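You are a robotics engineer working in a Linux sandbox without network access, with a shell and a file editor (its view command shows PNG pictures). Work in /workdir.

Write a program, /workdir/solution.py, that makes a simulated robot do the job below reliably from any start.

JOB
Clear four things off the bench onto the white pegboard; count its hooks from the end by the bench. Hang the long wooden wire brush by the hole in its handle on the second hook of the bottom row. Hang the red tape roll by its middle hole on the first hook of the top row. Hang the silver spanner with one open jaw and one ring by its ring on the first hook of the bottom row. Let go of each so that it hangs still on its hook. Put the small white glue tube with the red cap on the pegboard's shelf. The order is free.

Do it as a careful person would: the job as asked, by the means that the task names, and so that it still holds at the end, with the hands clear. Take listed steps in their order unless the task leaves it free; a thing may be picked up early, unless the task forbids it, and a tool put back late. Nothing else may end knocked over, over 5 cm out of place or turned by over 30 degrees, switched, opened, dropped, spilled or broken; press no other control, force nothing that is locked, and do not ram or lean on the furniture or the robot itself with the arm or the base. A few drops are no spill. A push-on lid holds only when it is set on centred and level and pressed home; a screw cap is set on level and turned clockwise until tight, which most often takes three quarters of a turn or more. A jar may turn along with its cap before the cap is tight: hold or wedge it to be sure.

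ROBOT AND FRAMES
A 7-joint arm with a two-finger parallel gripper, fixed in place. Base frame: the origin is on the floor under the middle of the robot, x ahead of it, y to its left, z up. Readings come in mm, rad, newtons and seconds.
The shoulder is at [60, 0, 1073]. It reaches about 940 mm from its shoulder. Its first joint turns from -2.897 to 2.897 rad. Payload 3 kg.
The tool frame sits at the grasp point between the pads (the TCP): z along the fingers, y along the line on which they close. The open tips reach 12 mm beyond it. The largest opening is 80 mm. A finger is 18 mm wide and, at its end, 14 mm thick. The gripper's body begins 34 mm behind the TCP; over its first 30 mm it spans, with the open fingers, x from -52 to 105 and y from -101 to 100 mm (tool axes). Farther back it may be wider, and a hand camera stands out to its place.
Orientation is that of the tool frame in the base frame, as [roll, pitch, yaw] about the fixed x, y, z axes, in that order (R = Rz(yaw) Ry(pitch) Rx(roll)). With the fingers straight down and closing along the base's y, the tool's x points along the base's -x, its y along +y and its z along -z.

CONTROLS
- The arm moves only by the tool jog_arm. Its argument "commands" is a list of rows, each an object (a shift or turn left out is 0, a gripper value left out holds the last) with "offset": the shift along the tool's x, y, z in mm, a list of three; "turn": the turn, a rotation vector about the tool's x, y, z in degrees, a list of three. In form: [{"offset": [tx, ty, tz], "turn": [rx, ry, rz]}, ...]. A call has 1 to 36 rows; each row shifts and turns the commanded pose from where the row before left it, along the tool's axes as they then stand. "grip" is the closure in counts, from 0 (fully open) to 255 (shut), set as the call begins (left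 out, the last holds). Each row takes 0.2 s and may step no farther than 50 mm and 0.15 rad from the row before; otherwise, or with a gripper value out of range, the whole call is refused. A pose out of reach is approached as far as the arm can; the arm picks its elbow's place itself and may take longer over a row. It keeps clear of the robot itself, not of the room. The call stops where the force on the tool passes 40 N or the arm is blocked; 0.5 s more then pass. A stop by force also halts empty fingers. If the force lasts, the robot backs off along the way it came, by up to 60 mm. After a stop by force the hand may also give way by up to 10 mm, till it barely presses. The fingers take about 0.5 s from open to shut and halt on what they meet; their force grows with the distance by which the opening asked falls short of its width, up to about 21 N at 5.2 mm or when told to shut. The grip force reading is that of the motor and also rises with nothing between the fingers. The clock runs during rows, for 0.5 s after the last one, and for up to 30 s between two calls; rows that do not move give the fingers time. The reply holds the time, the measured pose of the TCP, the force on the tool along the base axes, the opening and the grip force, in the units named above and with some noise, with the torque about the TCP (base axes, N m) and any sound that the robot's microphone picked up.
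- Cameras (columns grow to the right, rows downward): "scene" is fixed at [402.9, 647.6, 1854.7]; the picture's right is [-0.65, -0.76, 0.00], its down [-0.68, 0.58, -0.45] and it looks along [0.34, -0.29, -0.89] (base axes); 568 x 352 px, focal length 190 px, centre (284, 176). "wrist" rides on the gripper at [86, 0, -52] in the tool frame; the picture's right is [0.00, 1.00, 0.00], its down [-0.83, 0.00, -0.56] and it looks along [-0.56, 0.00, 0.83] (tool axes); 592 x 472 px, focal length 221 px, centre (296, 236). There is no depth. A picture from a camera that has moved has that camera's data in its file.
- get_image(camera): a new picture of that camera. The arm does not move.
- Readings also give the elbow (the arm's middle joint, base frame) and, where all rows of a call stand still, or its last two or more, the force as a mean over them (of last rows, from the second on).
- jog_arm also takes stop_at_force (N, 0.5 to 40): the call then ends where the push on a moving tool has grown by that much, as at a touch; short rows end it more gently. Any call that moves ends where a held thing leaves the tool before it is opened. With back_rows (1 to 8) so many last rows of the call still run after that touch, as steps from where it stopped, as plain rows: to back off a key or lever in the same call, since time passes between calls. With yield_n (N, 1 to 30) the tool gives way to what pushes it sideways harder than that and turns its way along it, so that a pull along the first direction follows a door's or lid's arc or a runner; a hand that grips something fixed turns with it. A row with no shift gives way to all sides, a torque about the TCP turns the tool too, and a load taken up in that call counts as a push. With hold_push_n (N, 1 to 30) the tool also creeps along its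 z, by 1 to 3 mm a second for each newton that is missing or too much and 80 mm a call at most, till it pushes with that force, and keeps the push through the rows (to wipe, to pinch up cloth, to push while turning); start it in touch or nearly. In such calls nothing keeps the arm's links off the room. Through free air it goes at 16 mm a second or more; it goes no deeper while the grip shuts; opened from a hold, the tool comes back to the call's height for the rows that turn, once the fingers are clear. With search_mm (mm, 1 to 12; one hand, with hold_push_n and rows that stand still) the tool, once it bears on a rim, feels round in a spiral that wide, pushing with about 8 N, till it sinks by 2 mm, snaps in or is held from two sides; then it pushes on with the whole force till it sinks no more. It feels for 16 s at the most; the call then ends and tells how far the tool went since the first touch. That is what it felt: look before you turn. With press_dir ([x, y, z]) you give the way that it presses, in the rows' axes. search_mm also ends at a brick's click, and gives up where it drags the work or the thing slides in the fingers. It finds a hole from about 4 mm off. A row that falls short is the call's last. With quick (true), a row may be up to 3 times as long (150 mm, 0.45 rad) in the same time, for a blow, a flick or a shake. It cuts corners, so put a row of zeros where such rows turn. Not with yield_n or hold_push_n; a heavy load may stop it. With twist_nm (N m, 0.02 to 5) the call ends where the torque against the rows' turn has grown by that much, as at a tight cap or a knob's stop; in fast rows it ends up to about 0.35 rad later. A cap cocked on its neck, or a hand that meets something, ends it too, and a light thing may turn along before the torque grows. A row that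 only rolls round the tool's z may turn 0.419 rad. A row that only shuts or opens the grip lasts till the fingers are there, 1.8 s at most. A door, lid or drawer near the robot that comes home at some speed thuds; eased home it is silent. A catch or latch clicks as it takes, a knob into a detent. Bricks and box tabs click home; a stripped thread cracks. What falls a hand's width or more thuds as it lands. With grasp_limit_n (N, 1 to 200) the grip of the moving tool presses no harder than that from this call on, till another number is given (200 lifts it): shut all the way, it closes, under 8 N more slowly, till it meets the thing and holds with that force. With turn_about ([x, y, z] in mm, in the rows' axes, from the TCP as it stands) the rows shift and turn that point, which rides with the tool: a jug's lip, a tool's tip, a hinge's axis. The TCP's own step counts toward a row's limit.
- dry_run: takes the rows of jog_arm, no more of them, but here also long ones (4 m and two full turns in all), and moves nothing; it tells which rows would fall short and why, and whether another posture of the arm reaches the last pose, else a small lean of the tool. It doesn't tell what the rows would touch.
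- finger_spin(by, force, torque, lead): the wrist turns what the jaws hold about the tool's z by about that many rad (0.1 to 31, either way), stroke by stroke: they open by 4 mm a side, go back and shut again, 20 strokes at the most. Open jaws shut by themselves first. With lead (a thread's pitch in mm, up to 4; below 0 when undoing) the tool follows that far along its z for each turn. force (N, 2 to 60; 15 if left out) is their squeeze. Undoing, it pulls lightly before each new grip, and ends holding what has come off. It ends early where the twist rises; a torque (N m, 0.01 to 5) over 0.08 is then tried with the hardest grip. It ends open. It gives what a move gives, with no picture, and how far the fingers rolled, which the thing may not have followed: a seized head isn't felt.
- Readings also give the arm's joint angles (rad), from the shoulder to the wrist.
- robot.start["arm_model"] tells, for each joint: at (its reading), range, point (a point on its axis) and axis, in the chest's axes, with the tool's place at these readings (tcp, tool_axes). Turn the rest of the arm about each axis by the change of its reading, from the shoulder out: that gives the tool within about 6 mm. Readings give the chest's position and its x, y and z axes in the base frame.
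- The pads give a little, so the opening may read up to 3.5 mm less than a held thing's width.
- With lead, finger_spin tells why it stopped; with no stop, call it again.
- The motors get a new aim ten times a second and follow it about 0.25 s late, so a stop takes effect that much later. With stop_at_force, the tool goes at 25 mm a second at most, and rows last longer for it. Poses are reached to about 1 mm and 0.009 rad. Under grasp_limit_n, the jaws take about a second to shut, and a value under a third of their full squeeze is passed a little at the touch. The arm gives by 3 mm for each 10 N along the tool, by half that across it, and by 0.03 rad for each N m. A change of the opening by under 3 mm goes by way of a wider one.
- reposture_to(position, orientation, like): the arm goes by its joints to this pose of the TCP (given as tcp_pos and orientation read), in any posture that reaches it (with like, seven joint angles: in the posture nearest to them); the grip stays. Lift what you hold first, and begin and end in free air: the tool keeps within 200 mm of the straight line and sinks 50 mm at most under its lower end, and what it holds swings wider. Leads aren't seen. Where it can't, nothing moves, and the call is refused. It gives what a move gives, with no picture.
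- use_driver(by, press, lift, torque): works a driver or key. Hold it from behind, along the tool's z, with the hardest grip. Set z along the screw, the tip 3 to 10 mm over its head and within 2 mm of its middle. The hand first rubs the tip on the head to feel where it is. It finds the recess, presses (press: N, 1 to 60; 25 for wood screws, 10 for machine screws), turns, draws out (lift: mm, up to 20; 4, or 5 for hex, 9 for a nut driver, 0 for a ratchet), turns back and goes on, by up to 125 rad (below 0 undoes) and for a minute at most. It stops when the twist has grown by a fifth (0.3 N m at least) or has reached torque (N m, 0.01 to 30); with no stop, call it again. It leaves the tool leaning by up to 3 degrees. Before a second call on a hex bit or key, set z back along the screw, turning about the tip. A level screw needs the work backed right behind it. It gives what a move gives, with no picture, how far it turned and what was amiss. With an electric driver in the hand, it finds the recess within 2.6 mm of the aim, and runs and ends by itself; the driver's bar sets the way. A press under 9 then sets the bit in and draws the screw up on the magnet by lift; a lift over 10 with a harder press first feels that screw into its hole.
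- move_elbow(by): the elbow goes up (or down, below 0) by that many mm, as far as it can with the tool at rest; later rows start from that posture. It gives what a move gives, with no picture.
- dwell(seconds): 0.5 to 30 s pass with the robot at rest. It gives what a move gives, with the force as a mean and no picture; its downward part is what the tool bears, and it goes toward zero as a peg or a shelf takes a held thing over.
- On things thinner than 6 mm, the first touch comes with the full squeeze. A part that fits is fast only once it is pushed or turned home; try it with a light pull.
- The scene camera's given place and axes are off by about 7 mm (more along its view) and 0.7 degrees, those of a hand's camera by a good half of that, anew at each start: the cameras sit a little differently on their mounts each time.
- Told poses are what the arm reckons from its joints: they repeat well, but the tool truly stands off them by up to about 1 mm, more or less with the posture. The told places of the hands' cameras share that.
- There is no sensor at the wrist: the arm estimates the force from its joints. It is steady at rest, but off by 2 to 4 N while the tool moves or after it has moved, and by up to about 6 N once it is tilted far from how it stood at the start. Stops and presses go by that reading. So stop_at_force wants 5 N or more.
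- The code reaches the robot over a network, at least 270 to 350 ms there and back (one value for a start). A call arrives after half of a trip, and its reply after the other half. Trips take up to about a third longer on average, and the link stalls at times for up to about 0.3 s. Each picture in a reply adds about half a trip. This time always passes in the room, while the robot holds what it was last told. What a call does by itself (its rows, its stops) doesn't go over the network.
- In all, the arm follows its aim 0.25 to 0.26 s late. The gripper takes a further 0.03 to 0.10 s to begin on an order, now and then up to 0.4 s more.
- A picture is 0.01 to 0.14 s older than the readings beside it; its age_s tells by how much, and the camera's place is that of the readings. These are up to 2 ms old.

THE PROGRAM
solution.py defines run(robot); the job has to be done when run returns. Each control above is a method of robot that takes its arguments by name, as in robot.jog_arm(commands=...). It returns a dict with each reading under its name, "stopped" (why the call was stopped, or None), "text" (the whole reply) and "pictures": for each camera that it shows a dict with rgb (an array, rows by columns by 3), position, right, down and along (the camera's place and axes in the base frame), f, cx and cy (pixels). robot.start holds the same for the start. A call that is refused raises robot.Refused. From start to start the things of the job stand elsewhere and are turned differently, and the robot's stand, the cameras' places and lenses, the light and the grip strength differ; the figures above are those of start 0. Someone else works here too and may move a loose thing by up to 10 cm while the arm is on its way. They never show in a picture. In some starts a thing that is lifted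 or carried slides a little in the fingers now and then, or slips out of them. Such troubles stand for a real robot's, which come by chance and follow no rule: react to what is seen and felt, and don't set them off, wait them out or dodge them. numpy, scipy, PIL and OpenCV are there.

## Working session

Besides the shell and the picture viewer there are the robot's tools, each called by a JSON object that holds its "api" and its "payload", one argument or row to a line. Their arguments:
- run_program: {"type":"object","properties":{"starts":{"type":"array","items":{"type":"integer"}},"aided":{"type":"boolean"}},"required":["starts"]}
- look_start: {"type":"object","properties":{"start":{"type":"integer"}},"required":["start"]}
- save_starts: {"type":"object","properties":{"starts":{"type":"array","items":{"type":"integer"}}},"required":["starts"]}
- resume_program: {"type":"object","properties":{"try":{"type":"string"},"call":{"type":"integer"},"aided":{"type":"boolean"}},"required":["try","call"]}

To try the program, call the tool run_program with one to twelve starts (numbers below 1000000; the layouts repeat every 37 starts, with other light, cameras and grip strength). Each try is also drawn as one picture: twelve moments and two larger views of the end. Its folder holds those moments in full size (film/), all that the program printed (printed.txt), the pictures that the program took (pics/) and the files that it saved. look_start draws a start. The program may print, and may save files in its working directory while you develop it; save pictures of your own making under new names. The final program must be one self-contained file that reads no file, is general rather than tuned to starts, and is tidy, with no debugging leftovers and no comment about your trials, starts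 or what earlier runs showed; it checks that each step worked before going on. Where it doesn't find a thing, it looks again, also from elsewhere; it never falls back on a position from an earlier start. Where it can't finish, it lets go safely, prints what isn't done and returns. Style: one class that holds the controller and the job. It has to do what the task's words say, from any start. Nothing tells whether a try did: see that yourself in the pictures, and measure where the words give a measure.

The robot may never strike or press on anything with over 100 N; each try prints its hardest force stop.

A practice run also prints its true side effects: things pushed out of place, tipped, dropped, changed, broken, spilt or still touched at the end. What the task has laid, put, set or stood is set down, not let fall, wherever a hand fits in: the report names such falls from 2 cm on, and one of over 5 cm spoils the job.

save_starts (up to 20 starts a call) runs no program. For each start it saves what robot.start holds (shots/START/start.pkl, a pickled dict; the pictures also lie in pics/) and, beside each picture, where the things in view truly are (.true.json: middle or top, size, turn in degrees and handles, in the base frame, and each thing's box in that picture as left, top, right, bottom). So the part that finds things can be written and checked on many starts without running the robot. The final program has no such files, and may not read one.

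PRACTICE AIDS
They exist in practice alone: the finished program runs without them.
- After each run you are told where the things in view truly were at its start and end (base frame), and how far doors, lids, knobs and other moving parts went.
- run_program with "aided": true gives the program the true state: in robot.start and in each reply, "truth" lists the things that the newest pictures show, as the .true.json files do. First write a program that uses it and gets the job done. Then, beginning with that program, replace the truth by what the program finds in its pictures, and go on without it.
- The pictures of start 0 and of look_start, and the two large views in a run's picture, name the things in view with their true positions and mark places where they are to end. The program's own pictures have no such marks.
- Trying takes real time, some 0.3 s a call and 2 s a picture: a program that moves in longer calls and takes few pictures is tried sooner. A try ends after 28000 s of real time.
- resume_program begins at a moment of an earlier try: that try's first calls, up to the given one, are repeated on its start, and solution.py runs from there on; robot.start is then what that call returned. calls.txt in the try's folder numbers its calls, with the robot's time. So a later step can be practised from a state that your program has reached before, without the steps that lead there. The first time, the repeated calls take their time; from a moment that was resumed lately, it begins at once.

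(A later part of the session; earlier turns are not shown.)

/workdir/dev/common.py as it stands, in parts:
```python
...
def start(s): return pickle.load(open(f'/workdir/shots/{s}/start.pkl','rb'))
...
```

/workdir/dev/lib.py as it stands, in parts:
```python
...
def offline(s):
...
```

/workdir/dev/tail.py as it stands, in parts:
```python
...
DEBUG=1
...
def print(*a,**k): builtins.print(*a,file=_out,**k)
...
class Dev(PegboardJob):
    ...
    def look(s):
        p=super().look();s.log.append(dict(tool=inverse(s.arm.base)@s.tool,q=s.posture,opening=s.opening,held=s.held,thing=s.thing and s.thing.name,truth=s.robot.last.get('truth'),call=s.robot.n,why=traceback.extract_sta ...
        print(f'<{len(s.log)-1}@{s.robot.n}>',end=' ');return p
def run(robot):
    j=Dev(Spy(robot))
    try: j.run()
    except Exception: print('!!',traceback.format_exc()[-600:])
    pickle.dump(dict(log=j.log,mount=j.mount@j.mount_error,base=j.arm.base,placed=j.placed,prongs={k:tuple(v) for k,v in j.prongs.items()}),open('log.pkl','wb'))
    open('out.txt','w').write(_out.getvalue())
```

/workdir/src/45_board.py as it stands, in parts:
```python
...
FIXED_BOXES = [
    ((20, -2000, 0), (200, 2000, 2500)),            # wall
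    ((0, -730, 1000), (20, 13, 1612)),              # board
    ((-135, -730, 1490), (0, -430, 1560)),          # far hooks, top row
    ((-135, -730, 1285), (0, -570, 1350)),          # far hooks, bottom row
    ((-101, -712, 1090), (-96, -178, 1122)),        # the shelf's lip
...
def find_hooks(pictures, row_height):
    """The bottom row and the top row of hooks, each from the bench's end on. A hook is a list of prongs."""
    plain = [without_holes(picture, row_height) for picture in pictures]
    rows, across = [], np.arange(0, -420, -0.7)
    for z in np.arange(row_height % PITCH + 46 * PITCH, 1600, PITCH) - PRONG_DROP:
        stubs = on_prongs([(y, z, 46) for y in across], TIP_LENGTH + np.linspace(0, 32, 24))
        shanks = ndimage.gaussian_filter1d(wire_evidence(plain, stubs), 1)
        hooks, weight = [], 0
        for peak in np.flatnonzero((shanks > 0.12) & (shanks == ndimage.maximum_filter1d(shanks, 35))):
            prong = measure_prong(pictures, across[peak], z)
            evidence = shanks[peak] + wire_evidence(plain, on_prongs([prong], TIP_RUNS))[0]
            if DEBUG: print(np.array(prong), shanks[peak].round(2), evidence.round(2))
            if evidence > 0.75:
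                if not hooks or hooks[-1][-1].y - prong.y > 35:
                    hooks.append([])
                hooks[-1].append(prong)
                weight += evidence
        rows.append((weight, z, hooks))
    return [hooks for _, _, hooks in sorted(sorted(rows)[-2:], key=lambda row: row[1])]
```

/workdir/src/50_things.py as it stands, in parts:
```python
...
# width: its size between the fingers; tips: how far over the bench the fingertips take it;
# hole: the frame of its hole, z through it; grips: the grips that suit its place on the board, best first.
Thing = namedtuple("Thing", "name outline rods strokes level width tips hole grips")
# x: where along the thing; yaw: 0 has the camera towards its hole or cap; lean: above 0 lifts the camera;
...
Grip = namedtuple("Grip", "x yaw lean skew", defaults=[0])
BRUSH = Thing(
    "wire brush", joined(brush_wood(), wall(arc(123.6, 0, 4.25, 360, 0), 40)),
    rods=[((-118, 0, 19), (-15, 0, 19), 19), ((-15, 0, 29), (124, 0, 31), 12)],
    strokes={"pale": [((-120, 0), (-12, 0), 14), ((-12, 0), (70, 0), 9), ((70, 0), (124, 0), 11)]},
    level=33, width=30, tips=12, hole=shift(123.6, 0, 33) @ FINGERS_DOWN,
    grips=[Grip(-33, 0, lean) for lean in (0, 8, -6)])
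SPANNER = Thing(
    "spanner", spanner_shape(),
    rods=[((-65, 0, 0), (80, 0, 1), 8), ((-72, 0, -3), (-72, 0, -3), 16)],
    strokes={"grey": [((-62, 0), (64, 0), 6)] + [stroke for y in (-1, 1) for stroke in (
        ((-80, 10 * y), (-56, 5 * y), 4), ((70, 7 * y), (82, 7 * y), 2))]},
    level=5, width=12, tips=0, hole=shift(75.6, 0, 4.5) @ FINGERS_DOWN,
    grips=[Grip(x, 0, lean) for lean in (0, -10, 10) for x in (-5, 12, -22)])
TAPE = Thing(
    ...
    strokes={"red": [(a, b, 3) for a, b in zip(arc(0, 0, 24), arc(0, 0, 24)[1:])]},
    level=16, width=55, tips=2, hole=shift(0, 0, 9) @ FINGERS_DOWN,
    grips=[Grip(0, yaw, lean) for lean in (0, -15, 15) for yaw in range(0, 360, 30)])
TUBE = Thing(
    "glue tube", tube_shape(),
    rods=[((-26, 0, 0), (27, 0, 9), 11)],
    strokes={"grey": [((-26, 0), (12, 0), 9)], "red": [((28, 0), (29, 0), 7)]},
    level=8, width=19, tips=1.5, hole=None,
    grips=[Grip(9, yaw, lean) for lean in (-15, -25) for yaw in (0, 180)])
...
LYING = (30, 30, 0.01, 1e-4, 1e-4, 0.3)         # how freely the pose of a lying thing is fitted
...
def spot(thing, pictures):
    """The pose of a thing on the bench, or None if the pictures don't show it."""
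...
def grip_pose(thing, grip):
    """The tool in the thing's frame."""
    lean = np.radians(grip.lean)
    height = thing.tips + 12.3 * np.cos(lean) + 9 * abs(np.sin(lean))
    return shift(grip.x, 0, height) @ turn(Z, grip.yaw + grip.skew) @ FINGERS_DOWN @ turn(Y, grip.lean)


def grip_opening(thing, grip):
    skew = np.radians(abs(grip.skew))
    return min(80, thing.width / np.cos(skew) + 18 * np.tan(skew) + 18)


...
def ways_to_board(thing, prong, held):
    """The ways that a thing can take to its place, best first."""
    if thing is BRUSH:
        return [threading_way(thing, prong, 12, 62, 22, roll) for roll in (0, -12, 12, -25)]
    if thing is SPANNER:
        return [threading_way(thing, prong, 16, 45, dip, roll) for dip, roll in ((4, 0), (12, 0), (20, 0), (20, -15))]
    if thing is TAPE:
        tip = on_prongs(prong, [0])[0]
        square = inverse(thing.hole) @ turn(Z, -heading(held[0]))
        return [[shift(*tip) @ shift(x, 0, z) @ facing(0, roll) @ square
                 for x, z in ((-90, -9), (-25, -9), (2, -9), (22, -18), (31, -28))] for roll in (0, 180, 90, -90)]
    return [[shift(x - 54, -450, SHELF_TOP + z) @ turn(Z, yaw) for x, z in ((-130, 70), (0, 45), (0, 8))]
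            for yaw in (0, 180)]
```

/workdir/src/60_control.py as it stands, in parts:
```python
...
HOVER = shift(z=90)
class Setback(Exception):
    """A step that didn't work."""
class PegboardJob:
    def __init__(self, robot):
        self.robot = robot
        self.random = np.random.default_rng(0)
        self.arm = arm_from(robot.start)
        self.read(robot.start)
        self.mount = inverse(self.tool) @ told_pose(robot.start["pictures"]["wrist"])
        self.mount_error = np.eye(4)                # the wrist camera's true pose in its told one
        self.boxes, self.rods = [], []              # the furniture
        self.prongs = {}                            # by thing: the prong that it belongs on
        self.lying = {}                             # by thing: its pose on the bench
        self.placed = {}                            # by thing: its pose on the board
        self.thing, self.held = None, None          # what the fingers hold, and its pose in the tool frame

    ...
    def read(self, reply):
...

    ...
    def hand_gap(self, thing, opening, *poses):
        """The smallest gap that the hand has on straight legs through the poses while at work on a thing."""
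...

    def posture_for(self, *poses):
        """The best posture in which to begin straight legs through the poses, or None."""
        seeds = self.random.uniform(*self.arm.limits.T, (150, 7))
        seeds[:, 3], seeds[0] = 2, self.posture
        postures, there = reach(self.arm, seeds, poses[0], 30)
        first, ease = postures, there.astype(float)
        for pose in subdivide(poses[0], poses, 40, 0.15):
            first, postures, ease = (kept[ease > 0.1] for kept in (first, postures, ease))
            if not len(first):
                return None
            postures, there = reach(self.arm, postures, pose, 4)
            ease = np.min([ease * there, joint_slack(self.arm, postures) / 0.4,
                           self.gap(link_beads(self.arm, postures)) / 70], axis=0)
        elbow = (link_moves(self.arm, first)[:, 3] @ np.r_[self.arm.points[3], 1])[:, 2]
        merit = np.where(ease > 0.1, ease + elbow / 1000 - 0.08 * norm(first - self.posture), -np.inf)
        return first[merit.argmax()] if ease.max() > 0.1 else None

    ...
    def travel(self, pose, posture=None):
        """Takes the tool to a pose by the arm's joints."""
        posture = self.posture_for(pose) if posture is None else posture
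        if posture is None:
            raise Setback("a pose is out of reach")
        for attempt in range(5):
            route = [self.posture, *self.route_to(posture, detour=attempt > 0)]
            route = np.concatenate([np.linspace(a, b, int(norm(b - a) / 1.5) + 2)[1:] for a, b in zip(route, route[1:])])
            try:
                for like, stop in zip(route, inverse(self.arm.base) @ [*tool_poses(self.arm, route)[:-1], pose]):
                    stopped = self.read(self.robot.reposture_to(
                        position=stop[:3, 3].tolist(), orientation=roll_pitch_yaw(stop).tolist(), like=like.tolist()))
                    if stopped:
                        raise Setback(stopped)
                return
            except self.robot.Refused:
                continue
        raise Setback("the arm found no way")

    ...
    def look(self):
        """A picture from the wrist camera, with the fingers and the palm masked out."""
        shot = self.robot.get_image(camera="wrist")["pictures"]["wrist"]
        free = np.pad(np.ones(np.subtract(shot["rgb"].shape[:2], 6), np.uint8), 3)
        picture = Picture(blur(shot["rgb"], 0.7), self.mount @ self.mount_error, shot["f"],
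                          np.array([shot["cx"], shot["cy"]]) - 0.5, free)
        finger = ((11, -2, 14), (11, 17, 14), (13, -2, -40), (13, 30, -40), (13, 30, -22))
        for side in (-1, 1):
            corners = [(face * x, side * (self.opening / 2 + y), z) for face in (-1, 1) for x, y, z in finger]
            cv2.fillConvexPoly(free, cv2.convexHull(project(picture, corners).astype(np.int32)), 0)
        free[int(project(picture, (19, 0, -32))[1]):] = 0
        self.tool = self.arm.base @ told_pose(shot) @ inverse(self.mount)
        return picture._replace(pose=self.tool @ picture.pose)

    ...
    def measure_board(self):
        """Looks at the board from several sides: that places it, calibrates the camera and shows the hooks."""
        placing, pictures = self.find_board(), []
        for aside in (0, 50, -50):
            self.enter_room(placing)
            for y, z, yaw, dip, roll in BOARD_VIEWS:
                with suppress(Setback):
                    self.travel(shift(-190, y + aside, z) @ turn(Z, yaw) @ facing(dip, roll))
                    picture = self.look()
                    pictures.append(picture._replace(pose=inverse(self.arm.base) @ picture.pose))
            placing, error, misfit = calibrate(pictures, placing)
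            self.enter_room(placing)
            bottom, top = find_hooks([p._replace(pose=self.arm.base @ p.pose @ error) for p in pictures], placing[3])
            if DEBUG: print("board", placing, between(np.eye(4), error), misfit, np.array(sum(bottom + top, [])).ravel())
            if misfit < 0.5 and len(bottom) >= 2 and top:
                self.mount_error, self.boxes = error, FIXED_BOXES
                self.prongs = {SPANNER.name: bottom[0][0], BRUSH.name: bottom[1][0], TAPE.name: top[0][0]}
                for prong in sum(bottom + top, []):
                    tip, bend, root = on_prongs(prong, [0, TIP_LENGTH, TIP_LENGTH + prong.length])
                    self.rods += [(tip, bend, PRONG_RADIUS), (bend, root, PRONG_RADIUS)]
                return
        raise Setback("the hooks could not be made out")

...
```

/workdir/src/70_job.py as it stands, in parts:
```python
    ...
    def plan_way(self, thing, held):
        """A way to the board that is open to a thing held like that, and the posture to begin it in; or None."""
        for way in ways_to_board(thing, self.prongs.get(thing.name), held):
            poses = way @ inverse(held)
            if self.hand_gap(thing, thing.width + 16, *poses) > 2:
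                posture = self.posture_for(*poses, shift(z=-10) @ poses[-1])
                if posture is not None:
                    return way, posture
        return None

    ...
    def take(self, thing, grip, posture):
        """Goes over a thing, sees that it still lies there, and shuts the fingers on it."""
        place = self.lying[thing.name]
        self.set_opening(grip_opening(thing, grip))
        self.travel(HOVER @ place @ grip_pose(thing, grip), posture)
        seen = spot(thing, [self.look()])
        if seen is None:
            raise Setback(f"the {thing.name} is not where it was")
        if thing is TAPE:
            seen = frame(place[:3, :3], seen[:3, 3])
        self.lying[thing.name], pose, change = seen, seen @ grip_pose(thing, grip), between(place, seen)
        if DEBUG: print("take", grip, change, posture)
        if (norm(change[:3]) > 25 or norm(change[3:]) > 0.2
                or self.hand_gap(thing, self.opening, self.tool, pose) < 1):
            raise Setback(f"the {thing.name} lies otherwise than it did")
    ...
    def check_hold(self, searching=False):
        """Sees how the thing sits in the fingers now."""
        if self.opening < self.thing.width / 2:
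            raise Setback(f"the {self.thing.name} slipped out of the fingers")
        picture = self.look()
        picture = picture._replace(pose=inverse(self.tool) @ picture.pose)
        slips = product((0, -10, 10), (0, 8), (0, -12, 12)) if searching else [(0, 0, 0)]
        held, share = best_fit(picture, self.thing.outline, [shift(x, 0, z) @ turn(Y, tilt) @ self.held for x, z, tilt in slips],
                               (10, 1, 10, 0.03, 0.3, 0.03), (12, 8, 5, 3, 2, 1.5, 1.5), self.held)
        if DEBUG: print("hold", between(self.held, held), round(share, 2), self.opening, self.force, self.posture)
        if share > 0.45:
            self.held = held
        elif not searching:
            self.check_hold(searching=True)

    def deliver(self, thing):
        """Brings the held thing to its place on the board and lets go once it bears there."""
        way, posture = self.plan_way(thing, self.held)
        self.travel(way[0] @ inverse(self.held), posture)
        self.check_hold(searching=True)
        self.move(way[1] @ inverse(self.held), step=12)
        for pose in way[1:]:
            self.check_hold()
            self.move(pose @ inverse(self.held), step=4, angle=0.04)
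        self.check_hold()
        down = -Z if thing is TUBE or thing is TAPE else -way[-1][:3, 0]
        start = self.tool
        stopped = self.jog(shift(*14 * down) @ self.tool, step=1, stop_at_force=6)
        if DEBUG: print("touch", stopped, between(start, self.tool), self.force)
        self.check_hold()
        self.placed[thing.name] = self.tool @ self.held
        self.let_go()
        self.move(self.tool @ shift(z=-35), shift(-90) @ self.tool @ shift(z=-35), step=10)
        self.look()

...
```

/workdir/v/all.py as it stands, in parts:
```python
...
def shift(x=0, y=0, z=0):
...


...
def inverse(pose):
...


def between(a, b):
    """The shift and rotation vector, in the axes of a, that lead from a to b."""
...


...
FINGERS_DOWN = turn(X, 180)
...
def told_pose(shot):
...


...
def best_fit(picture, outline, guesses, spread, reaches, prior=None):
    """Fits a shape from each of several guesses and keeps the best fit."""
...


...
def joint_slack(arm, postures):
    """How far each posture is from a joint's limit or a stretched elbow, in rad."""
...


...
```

View /workdir/v/a.png

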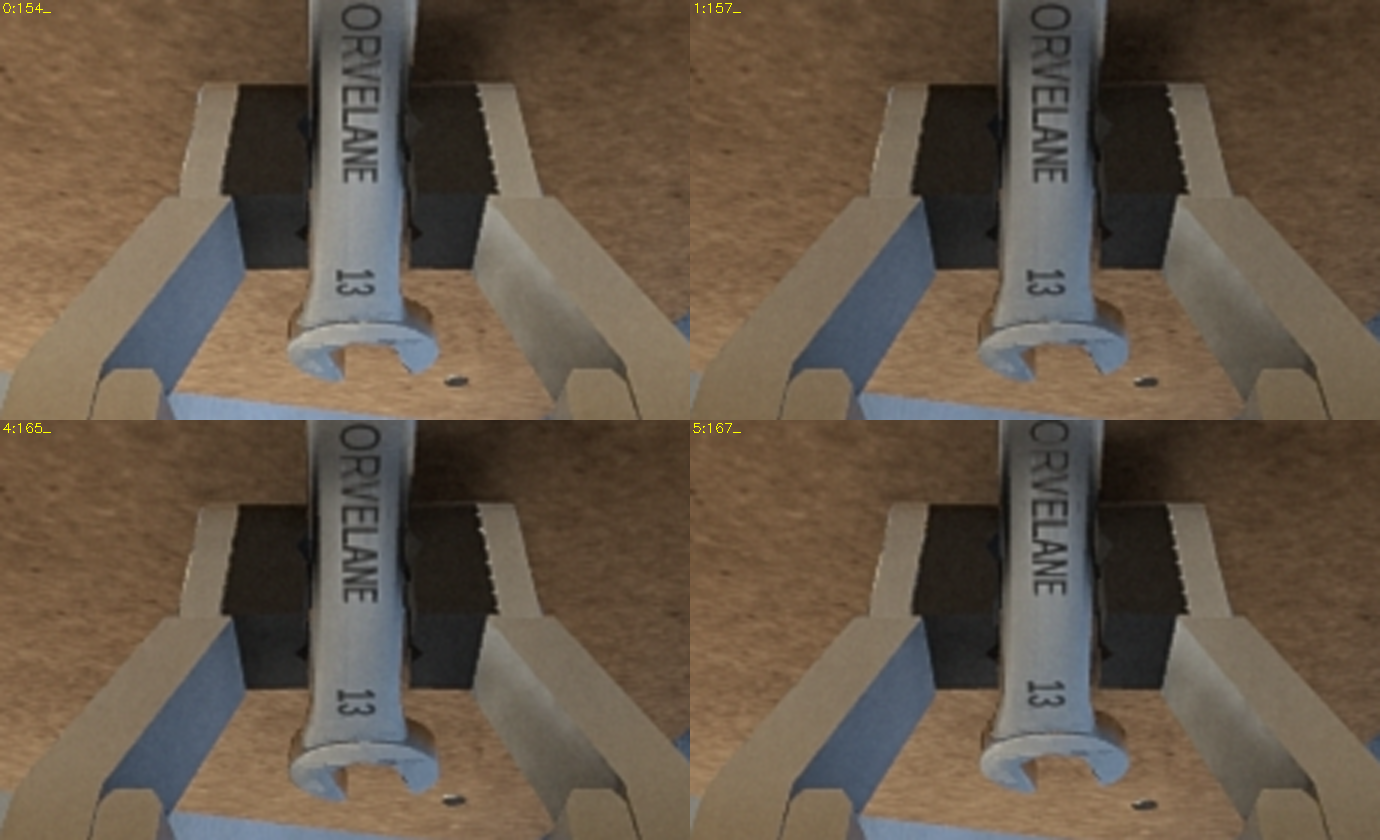

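```bash
cd /workdir && python - <<'E'
s=open('src/60_control.py').read()
s=s.replace('''        self.mount = inverse(self.tool) @ told_pose(robot.start["pictures"]["wrist"])
        self.mount_error = np.eye(4)                # the wrist camera's true pose in its told one
''','''        self.mount = inverse(self.tool) @ told_pose(robot.start["pictures"]["wrist"])
''').replace("self.mount @ self.mount_error","self.mount").replace("        self.tool = self.arm.base @ told_pose(shot) @ inverse(self.mount)\n","")
s=s.replace("self.mount_error, self.boxes = error, FIXED_BOXES","self.mount, self.boxes = self.mount @ error, FIXED_BOXES")
s=s.replace('''                        raise Setback(stopped)
                return
''','''                        raise Setback(stopped)
                self.read(self.robot.dwell(seconds=0.5))
                return
''')
s=s.replace('def posture_for(self, *poses):','def posture_for(self, *poses, least_ease=0.1):').replace("ease > 0.1","ease > least_ease").replace("ease.max() > 0.1","ease.max() > least_ease")
open('src/60_control.py','w').write(s)
s=open('src/45_board.py').read()
s=s.replace("if DEBUG: print(np.array(prong), shanks[peak].round(2), evidence.round(2))","if DEBUG: print(evidence.round(2), end=' ')")
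open('src/45_board.py','w').write(s)
s=open('dev/tail.py').read().replace("j.mount@j.mount_error","j.mount").replace("s.n=0;","s.n=-1;");open('dev/tail.py','w').write(s)

s=open('src/50_things.py').read()
s=s.replace('''# hole: the frame of its hole, z through it; grips: the grips that suit its place on the board, best first.
Thing = namedtuple("Thing", "name outline rods strokes level width tips hole grips")''','''# hole: the frame of its hole, z through it; play: how far it sinks from the end of its way till it bears;
# grips: the grips that suit its place on the board, best first.
Thing = namedtuple("Thing", "name outline rods strokes level width tips hole play grips")''')
s=s.replace("hole=shift(123.6, 0, 33) @ FINGERS_DOWN,","hole=shift(123.6, 0, 33) @ FINGERS_DOWN, play=1,").replace("hole=shift(75.6, 0, 4.5) @ FINGERS_DOWN,","hole=shift(75.6, 0, 4.5) @ FINGERS_DOWN, play=5,").replace("hole=shift(0, 0, 9) @ FINGERS_DOWN,","hole=shift(0, 0, 9) @ FINGERS_DOWN, play=7,").replace("hole=None,","hole=None, play=16,")
s=s.replace("for lean in (0, -10, 10) for x in (-5, 12, -22)","for lean in (-8, 0, 10) for x in (-3, 14, -22)")
s=s.replace("shift(x - 54, -450","shift(x - 50, -450").replace("(0, 45), (0, 8))","(0, 45), (0, 16))")
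open('src/50_things.py','w').write(s)

s=open('src/70_job.py').read()
s=s.replace('''        for way in ways_to_board(thing, self.prongs.get(thing.name), held):
''','''        for ease, way in product((0.5, 0.1), ways_to_board(thing, self.prongs.get(thing.name), held)):
''').replace("shift(z=-10) @ poses[-1])","shift(z=-thing.play) @ poses[-1], least_ease=ease)")
s=s.replace('''        seen = spot(thing, [self.look()])
''','''        picture = self.look()
        seen, share = best_fit(picture, thing.outline, [place @ shift(x) for x in (0, -5, 5)], LYING, (8, 5, 3, 2, 1.5))
        if DEBUG: print("still", round(share, 2), between(place, seen)[:2], end=" ")
        if thing is not BRUSH or share < 0.5:
            seen = spot(thing, [picture])
''')
s=s.replace('''        picture = self.look()
        picture = picture._replace(pose=inverse(self.tool) @ picture.pose)
''','''        if self.thing is TUBE:      # the fingers hide all of it but its end
            return
        picture = self.look()._replace(pose=self.mount)
''').replace("(10, 1, 10, 0.03, 0.3, 0.03), (12","(6, 0.5, 3, 0.02, 0.2, 0.02), (12")
s=s.replace("shift(*14 * down)","shift(*(thing.play + 7) * down)").replace('print("touch", stopped,','print("touch", bool(stopped),')
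s=s.replace('''        self.placed[thing.name] = self.tool @ self.held
''','''        self.placed[thing.name] = self.tool @ self.held
        if DEBUG: print("sunk", between(way[-1], self.placed[thing.name]))
''').replace(', round(share, 2), self.opening, self.force, self.posture)',', round(share, 2), self.force, joint_slack(self.arm, self.posture[None]))')
open('src/70_job.py','w').write(s)
E
dev/mk.sh dev/tail.py
cat > dev/t10.py <<'E'
exec(open('/workdir/dev/lib.py').read())
for s in (5,6,24):
    j=offline(s);th=SPANNER;pl=j.lying[th.name];j.lying={};o=[]
    for x,yaw,lean,skew in product((-3,-25,20,-41,45,55),(0,180),(0,-15,-28,20,35),(0,-25,25,-42,42,-55,55)):
        g=Grip(x,yaw,lean,skew);T=pl@grip_pose(th,g);gap=j.hand_gap(th,grip_opening(th,g),HOVER@T,T)
        if gap>0: o.append((x,yaw,lean,skew,int(gap),j.posture_for(HOVER@T,T) is not None))
    print(s,pl[:2,3],len(o),[a[:5] for a in o if a[5]][:14])
E
python dev/t10.py
```

```text
5 [-40.6 369.8] 35 [(-3, 0, -28, -25, 1), (-3, 180, 35, -25, 5), (20, 0, -15, -25, 3), (20, 0, -28, -25, 11), (20, 0, -28, -42, 4), (20, 180, 35, -25, 15), (20, 180, 35, -42, 8), (45, 0, 0, -42, 13), (45, 0, 0, -55, 13), (45, 0, -15, -25, 13), (45, 0, -15, -42, 19), (45, 0, -15, -55, 12), (45, 0, -28, -25, 15), (45, 0, -28, -42, 15)]
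6 [-36.6 297.8] 63 [(-3, 0, -28, -25, 10), (-3, 0, -28, -42, 15), (-3, 0, -28, -55, 15), (-3, 180, 35, -25, 0), (-3, 180, 35, -55, 2), (20, 0, -15, -25, 14), (20, 0, -15, -42, 29), (20, 0, -15, -55, 29), (20, 0, -28, -25, 15), (20, 0, -28, -42, 15), (20, 0, -28, -55, 15), (20, 180, 35, -25, 13), (20, 180, 35, -42, 12), (20, 180, 35, -55, 15)]
24 [-30.51 187.25] 6 [(-3, 0, -28, 55, 3), (-25, 0, -28, 55, 2), (20, 0, -28, 55, 5), (-41, 0, -28, 55, 1), (45, 0, -28, 55, 6), (55, 0, -28, 55, 6)]
```

{"api": "run_program", "payload": {
  "starts": [1,26],
  "aided": true
}}

```text
start 1: the program ran to its end; ended at 421 s after 242 calls; force stops 0; side effects: none; picture: runs/017_start1/film.png
truly, at the start (base frame, mm): wire brush middle [284.0, 495.0, 840.0], turned 32.0 degrees; bottom second pegboard hook top [659.0, -36.0, 1303.0], turned -90.0 degrees; insulating tape roll middle [460.0, 664.0, 829.0], turned -54.0 degrees; top left pegboard hook top [653.0, 218.0, 1507.0], turned -90.0 degrees; spanner middle [604.0, 476.0, 824.0], turned -26.0 degrees; bottom left pegboard hook top [676.0, 218.0, 1302.0], turned -90.0 degrees; glue tube middle [177.0, 635.0, 826.0], turned -114.0 degrees; pegboard shelf top [660.0, -150.0, 1108.0], turned -90.0 degrees
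truly, at the end (base frame, mm): wire brush middle [611.0, -35.0, 1181.0], turned -180.0 degrees; bottom second pegboard hook top [659.0, -36.0, 1303.0], turned -90.0 degrees; insulating tape roll middle [645.0, 219.0, 1489.0], turned 87.0 degrees; top left pegboard hook top [653.0, 218.0, 1507.0], turned -90.0 degrees; spanner middle [672.0, 229.0, 1220.0], turned -169.0 degrees; bottom left pegboard hook top [676.0, 218.0, 1302.0], turned -90.0 degrees; glue tube middle [658.0, -156.0, 1114.0], turned -180.0 degrees; pegboard shelf top [660.0, -150.0, 1108.0], turned -90.0 degrees
truly, parts that move: magnifier lens turns from 0 (shut) to 55 (open) degrees: 0 at the start, 0 to 0 on the way, 0 at the end

start 26: the program ran to its end; ended at 665 s after 354 calls; force stops 0; side effects: spanner was dropped, not set down; picture: runs/017_start26/film.png
truly, at the start (base frame, mm): wire brush middle [33.0, 428.0, 840.0], turned 28.0 degrees; bottom second pegboard hook top [509.0, -86.0, 1303.0], turned -90.0 degrees; insulating tape roll middle [388.0, 644.0, 829.0], turned -3.0 degrees; top left pegboard hook top [503.0, 168.0, 1507.0], turned -90.0 degrees; spanner middle [460.0, 528.0, 824.0], turned -80.0 degrees; bottom left pegboard hook top [526.0, 168.0, 1302.0], turned -90.0 degrees; glue tube middle [239.0, 388.0, 826.0], turned 160.0 degrees; pegboard shelf top [510.0, -200.0, 1108.0], turned -90.0 degrees
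truly, at the end (base frame, mm): wire brush middle [461.0, -85.0, 1181.0], turned 179.0 degrees; bottom second pegboard hook top [509.0, -86.0, 1303.0], turned -90.0 degrees; insulating tape roll middle [495.0, 168.0, 1489.0], turned -90.0 degrees; top left pegboard hook top [503.0, 168.0, 1507.0], turned -90.0 degrees; spanner middle [194.0, 118.0, 49.0], turned 10.0 degrees; bottom left pegboard hook top [526.0, 168.0, 1302.0], turned -90.0 degrees; glue tube middle [516.0, -205.0, 1114.0], turned 180.0 degrees; pegboard shelf top [510.0, -200.0, 1108.0], turned -90.0 degrees
truly, parts that move: magnifier lens turns from 0 (shut) to 55 (open) degrees: 0 at the start, 0 to 0 on the way, 0 at the end
```

```bash
cd /workdir && cut -c1-210 runs/017_start1/out.txt
```

```text
<0@2> <1@5> <2@9> <3@15> <4@22> <5@26> <6@31> <7@34> <8@39> 1.48 1.1 1.84 1.95 1.9 0.13 board [-709.38 -294.05   -0.06 1419.79] [ 3.12  2.28  5.13  0.   -0.   -0.  ] 0.19444982675766198 [ -65.1  1297.44   50.75
<9@43> <10@46> <11@49> glue tube 0.84/0.95 0.20/0.54 tape roll 0.67/0.82 0.67/0.81 spanner 0.86/0.84 0.79/0.63 wire brush 0.69/0.83 0.57/0.58 <12@53> still 0.82 [-0.6  -0.31] glue tube 0.80/0.82 0.40/0.49 take 
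down [ 0.49  0.65  0.29 -0.   -0.   -0.  ] [-0.1  0.4  2.7]
shut 18.0
touch True [ 4.26 -0.02 15.73  0.    0.    0.  ] [-0.8  0.   2.3]
sunk [  0.21   0.32 -16.13  -0.    -0.     0.  ]
<13@69> [70] refused reposture_to it found no way there; nothing moved
<14@77> <15@80> <16@83> tape roll 0.70/0.81 0.69/0.80 spanner 0.86/0.86 0.79/0.61 wire brush 0.69/0.82 0.57/0.56 <17@87> still 0.74 [1.01 0.07] tape roll 0.80/0.74 0.79/0.74 take Grip(x=0, yaw=240, lean=0, skew
down [-0.36 -0.08 -0.2  -0.    0.    0.  ] [-0.9  0.1  0.8]
shut 54.0
<18@95> hold [ 0.49  0.29 -0.32 -0.   -0.    0.  ] 0.75 [-3.  -2.7 -1.2] [1.01]
<19@97> hold [ 0.07  0.14 -0.09  0.   -0.   -0.  ] 0.8 [-2.4 -2.6 -2.2] [1.03]
<20@99> hold [ 0.   -0.01  0.01 -0.   -0.   -0.  ] 0.8 [-2.9 -2.4 -2.4] [1.03]
<21@101> hold [ 0.    0.03 -0.   -0.    0.   -0.  ] 0.78 [-2.  -3.3 -2.2] [1.]
<22@103> hold [-0.03 -0.02  0.02 -0.    0.   -0.  ] 0.81 [-2.9 -1.3 -0.9] [0.96]
<23@105> hold [-0.02 -0.36  0.71  0.01 -0.01 -0.  ] 0.75 [-3.  -0.4 -0.8] [0.95]
touch True [-8.1  0.2 -0.5  0.  -0.  -0. ] [-2.9 -1.7  0.8]
<24@107> hold [-0.04  0.29 -0.61 -0.01  0.01 -0.  ] 0.81 [-2.9 -1.7  0.8] [0.95]
sunk [ 4.11  6.29  0.1   0.   -0.   -0.  ]
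<25@110> <26@114> <27@117> <28@120> spanner 0.86/0.86 0.79/0.61 wire brush 0.69/0.82 0.57/0.55 <29@125> still 0.84 [0.27 0.25] spanner 0.85/0.84 0.75/0.56 take Grip(x=-3, yaw=0, lean=-8, skew=0) [ 0.27  0.26 -0
down [ 0.41  0.17 -0.53 -0.   -0.   -0.  ] [-0.9 -0.2  2.7]
shut 0.0
the fingers missed the spanner
<30@135> <31@138> <32@141> spanner 0.91/0.87 0.79/0.61 wire brush 0.69/0.83 0.57/0.57 <33@146> still 0.84 [0.24 0.11] spanner 0.90/0.83 0.76/0.47 take Grip(x=-3, yaw=0, lean=-8, skew=0) [ 0.24  0.11 -0.   -0.  
down [-0.15  0.25 -0.85 -0.    0.   -0.  ] [ 0.1 -1.1  0.9]
shut 12.6
<34@156> hold [-0.95  0.13  5.48 -0.    0.07 -0.  ] 0.73 [-0.7 -0.9  1.1] [0.86]
<35@158> hold [-0.05 -0.06  0.23  0.    0.    0.  ] 0.7 [-2.6 -0.2 -0.3] [0.97]
<36@160> hold [-0.01 -0.04  0.14  0.    0.    0.  ] 0.68 [-2.4 -0.3 -0.3] [0.97]
<37@162> hold [-0.02 -0.02  0.27  0.    0.    0.  ] 0.69 [-2.3 -1.1  0.2] [0.96]
<38@164> hold [-0.    0.01 -0.11  0.   -0.    0.  ] 0.69 [-3.2 -0.2  1.2] [0.95]
<39@166> hold [ 0.06  0.04 -0.64 -0.   -0.01 -0.  ] 0.69 [-2.3 -0.3  1.2] [0.93]
<40@168> hold [ 0.01 -0.    0.08 -0.    0.   -0.  ] 0.69 [-0.7 -1.6  0.8] [0.93]
<41@170> hold [-0.02 -0.03  0.17  0.    0.    0.  ] 0.7 [-0.9 -1.6  1.2] [0.94]
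<42@172> hold [ 0.02  0.06 -0.2   0.   -0.   -0.  ] 0.68 [-1.6 -0.9  1.4] [0.94]
<43@174> hold [-0.28 -0.33  4.89 -0.    0.07  0.  ] 0.71 [-1.  -1.3  1.4] [0.87]
<44@176> hold [ 0.7   0.07 -0.61  0.   -0.03 -0.  ] 0.7 [-2.1 -0.4  0.8] [0.86]
<45@178> hold [ 0.02 -0.   -0.12  0.   -0.   -0.  ] 0.68 [-2.   0.6  0.8] [0.9]
<46@180> hold [-0.72 -0.06  0.64 -0.    0.03  0.  ] 0.71 [-1.6 -1.9 -1.1] [0.66]
<47@182> hold [ 0.04  0.   -0.2   0.   -0.   -0.  ] 0.7 [-3.9 -2.  -1.5] [0.59]
touch True [-4.14  0.3  -0.38 -0.    0.   -0.  ] [-3.5 -1.1 -0.3]
<48@184> hold [ 0.1  -0.   -0.06 -0.    0.02 -0.  ] 0.69 [-3.5 -1.1 -0.3] [0.58]
sunk [-3.81 -0.19 -0.22 -0.01  0.01  0.01]
<49@187> <50@191> <51@194> <52@197> wire brush 0.69/0.84 0.57/0.58 <53@201> still 0.82 [-0.5   0.24] take Grip(x=-33, yaw=0, lean=0, skew=0) [-0.5   0.24  0.   -0.    0.   -0.  ] [ 0.95  0.25  0.16  2.13 -0.06 
down [-0.77  0.06  0.1   0.   -0.    0.  ] [-0.7  0.9  1.3]
shut 29.5
<54@210> hold [ 1.29  0.04  1.   -0.   -0.   -0.  ] 0.94 [ 0.6  0.5 -0.8] [0.56]
<55@212> hold [-0.14  0.01 -0.03 -0.    0.   -0.  ] 0.95 [0.5 0.4 0. ] [0.68]
<56@214> hold [ 0.   -0.01 -0.03 -0.   -0.    0.  ] 0.94 [ 0.9  0.1 -0.4] [0.68]
<57@216> hold [ 0.01  0.    0.03 -0.    0.   -0.  ] 0.94 [0.9 0.2 0. ] [0.66]
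<58@218> hold [ 0.   -0.   -0.01  0.   -0.   -0.  ] 0.94 [0.4 0.3 1. ] [0.65]
<59@220> hold [-0.03 -0.    0.   -0.    0.    0.  ] 0.95 [-0.  -0.3 -0.2] [0.64]
<60@222> hold [ 0.01 -0.01 -0.01 -0.    0.    0.  ] 0.95 [-1.   0.5  0.4] [0.62]
<61@224> hold [-0.16  0.01 -0.08  0.    0.   -0.  ] 0.92 [-0.  -1.   1.6] [0.54]
<62@226> hold [ 0.26  0.03 -0.1  -0.   -0.01 -0.  ] 0.93 [2.5 1.3 5.6] [0.46]
<63@228> hold [ 0.14 -0.   -0.2  -0.   -0.   -0.  ] 0.9 [ 1.7 -1.   6.4] [0.44]
<64@230> hold [-0.85  0.03 -0.21  0.    0.01  0.  ] 0.94 [ 1.2  0.3 11. ] [0.59]
<65@232> hold [ 0.23 -0.01  0.1   0.   -0.    0.  ] 0.96 [-1.  -0.8  9. ] [0.53]
<66@234> hold [ 0.13  0.01  0.14 -0.   -0.   -0.  ] 0.96 [-2.5 -3.3  9.8] [0.52]
<67@236> hold [ 1.19  0.02  1.44  0.   -0.04 -0.  ] 0.95 [-1.8 -2.7  7.4] [0.53]
touch True [ 0.25 -0.9   0.33  0.   -0.    0.  ] [-0.3 -2.8  2.3]
<68@238> hold [ 0.25  0.03  0.13  0.   -0.   -0.  ] 0.96 [-0.3 -2.8  2.3] [0.53]
sunk [ 0.25  0.62  1.15  0.   -0.04 -0.  ]
<69@241> 
```

```bash
cd /workdir && grep -v "> hold" runs/017_start26/out.txt | sed -e 's/[a-z ]* [0-9.]*\/[0-9.]* [0-9.]*\/[0-9.]*//g' | cut -c1-230; grep "> hold" runs/017_start26/out.txt | tail -9
```

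```text
<0@2> <1@5> [6] refused reposture_to it found no way there; nothing moved
<2@11> [14] refused reposture_to it found no way there; nothing moved
<3@20> <4@26> <5@31> <6@34> <7@39> 0.37 0.97 0.75 1.69 1.92 1.86 0.63 0.2 0.38 0.14 board [-559.77 -244.93    0.04 1419.01] [-1.02  0.44 17.37 -0.   -0.01 -0.  ] 0.19164071296629004 [ -66.5  1296.66   51.   -330.2  1296.66   75.25
<8@43> <9@46> <10@50> <11@55> still 0.76 [ 1.55 -0.16] take Grip(x=9, yaw=0, lean=-15, skew=0) [ 1.58 -0.16  0.   -0.    0.    0.  ] [ 0.03 -0.28  1.23  2.63  0.01  0.62  1.6 ]
down [-0.03 -0.08  0.33  0.   -0.    0.  ] [-1.  -1.3 -1.1]
shut 17.9
touch True [ 4.01 -0.78 13.63  0.   -0.    0.  ] [-0.4 -1.  -0.8]
sunk [  0.22  -0.39 -14.33   0.     0.01  -0.  ]
<12@73> <13@80> <14@83> <15@87> <16@95> still 0.61 [-1.22  0.11] take Grip(x=np.float64(0.0), yaw=300, lean=-28, skew=0) [-1.26  0.09 -0.    0.    0.    0.  ] [ 0.36  0.78  0.81  1.7  -0.16  0.62 -1.03]
down [ 0.01 -0.1  -0.25 -0.   -0.01 -0.01] [-1.6  0.6  0.1]
shut 55.0
<17@105> <18@108> <19@112> <20@117> still 0.64 [-0.37  0.46] take Grip(x=0, yaw=240, lean=-15, skew=0) [-0.35  0.47 -0.    0.    0.    0.  ] [ 0.48  0.65  0.74  1.81 -0.61  0.64  0.2 ]
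down [-0.46 -0.    0.03  0.    0.    0.  ] [-1.6 -0.7 -1.4]
shut 54.0
[122] !! STOP reposture_to the held thing left the tool; the commanded pose is now the measured one
the held thing left the tool; the commanded pose is now the measured one
<21@126> <22@129> <23@133> <24@140> still 0.67 [-0.23 -0.49] take Grip(x=0, yaw=240, lean=-15, skew=0) [-0.28 -0.49 -0.    0.    0.    0.  ] [ 0.42  0.83  0.72  1.51 -0.59  0.77 -0.04]
down [-0.55 -0.6  -0.15 -0.   -0.    0.  ] [-1.3  0.1 -2.4]
shut 54.9
touch True [-7.59  0.86  1.81  0.   -0.    0.  ] [-1.3 -0.5 -1.2]
sunk [ 3.85  7.03  0.53 -0.   -0.    0.  ]
<32@166> <33@170> <34@173> <35@177> <36@184> still 0.82 [-0.6 -0.3] take Grip(x=-3, yaw=0, lean=-8, skew=0) [-0.59 -0.3  -0.   -0.    0.    0.  ] [-1.29 -1.06  1.89  1.6   0.91  1.31  1.85]
down [-0.1   0.33 -0.05 -0.01 -0.    0.  ] [-0.7 -1.6  0.2]
shut 13.3
[189] !! STOP reposture_to the held thing left the tool; the commanded pose is now the measured one
[189] !! heard: thud
the held thing left the tool; the commanded pose is now the measured one
<37@194> <38@197> <39@200> <40@205> still 0.77 [0.85 0.06] take Grip(x=-3, yaw=0, lean=-8, skew=0) [ 2.9   0.07  0.   -0.   -0.   -0.01] [-1.39 -0.72  2.21  1.77  0.51  1.02  1.68]
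down [ 0.02  0.98  0.13 -0.    0.   -0.  ] [-1.7 -1.1 -0.1]
shut 12.7
[209] !! STOP jog_arm stopped in row 8: the held thing left the tool; the commanded pose is now the measured one
stopped in row 8: the held thing left the tool; the commanded pose is now the measured one
<41@214> <42@217> <43@220> <44@225> still 0.76 [-0.27 -0.53] take Grip(x=-3, yaw=0, lean=-8, skew=0) [-0.27 -0.45 -0.   -0.    0.    0.  ] [-1.37 -0.74  2.19  1.76  0.53  1.03  1.67]
down [ 1.   -0.16 -0.21 -0.   -0.   -0.01] [-1.1 -0.7 -0.4]
shut 12.7
[231] refused reposture_to it found no way there; nothing moved
[236] !! STOP reposture_to the held thing left the tool; the commanded pose is now the measured one
[236] !! heard: thud
the held thing left the tool; the commanded pose is now the measured one
<45@240> <46@243> <47@247> <48@252> still 0.7 [3.01 0.84] take Grip(x=-22, yaw=0, lean=10, skew=0) [5.5  0.94 0.   0.   0.   0.02] [ 0.01  0.43  0.83  2.05 -0.65  0.89 -1.17]
down [ 0.29 -0.19  0.03 -0.    0.   -0.  ] [-1.2 -0.7 -1.1]
shut 13.7
touch False [-11.94   0.07   2.69  -0.    -0.     0.  ] [-1.9 -0.8 -2.6]
sunk [-17.9   -0.13  -0.48   0.    -0.29  -0.  ]
[291] !! heard: thud, thud, thud
<65@293> <66@297> <67@300> <68@304> <69@309> still 0.88 [-0.71  0.04] take Grip(x=-33, yaw=0, lean=0, skew=0) [-0.71  0.04  0.    0.    0.    0.  ] [ 0.73 -0.13  0.86  2.57  0.16  0.66  0.97]
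down [-0.18  0.15  0.2   0.   -0.    0.  ] [-1.2 -1.2 -1.7]
shut 29.8
[316] refused reposture_to it found no way there; nothing moved
touch True [ 0.1   0.7  -0.04 -0.   -0.01 -0.  ] [-1.1 -0.2 -1.2]
sunk [ 0.18 -0.    1.51 -0.   -0.04 -0.  ]
<85@353> 
<76@334> hold [-0.05  0.02 -0.01  0.   -0.    0.  ] 0.9 [-2.  -0.5 -3. ] [0.37]
<77@336> hold [ 0.38 -0.07 -0.14  0.   -0.    0.  ] 0.88 [-3.4  0.1 -2.6] [0.27]
<78@338> hold [-0.29 -0.05 -0.16 -0.    0.01 -0.  ] 0.9 [ 1.8 -1.4  1.3] [0.14]
<79@340> hold [-0.24  0.02 -0.14 -0.    0.01 -0.  ] 0.89 [ 5.3 -0.8  6.7] [0.03]
<80@342> hold [-0.79  0.01 -0.47  0.    0.01  0.  ] 0.87 [ 1.3 -3.3  5.1] [0.01]
<81@344> hold [-0.28 -0.03 -0.38  0.    0.01 -0.  ] 0.93 [ 0.  -2.4  4.8] [0.01]
<82@346> hold [ 0.25 -0.02  0.08  0.   -0.01  0.  ] 0.89 [ 0.9 -2.4  7.9] [0.01]
<83@348> hold [ 1.56 -0.02  1.17  0.   -0.04  0.  ] 0.91 [-2.4 -1.6  5.8] [0.02]
<84@350> hold [ 0.19 -0.02  0.16 -0.   -0.   -0.  ] 0.88 [-1.1 -0.2 -1.2] [0.02]
```

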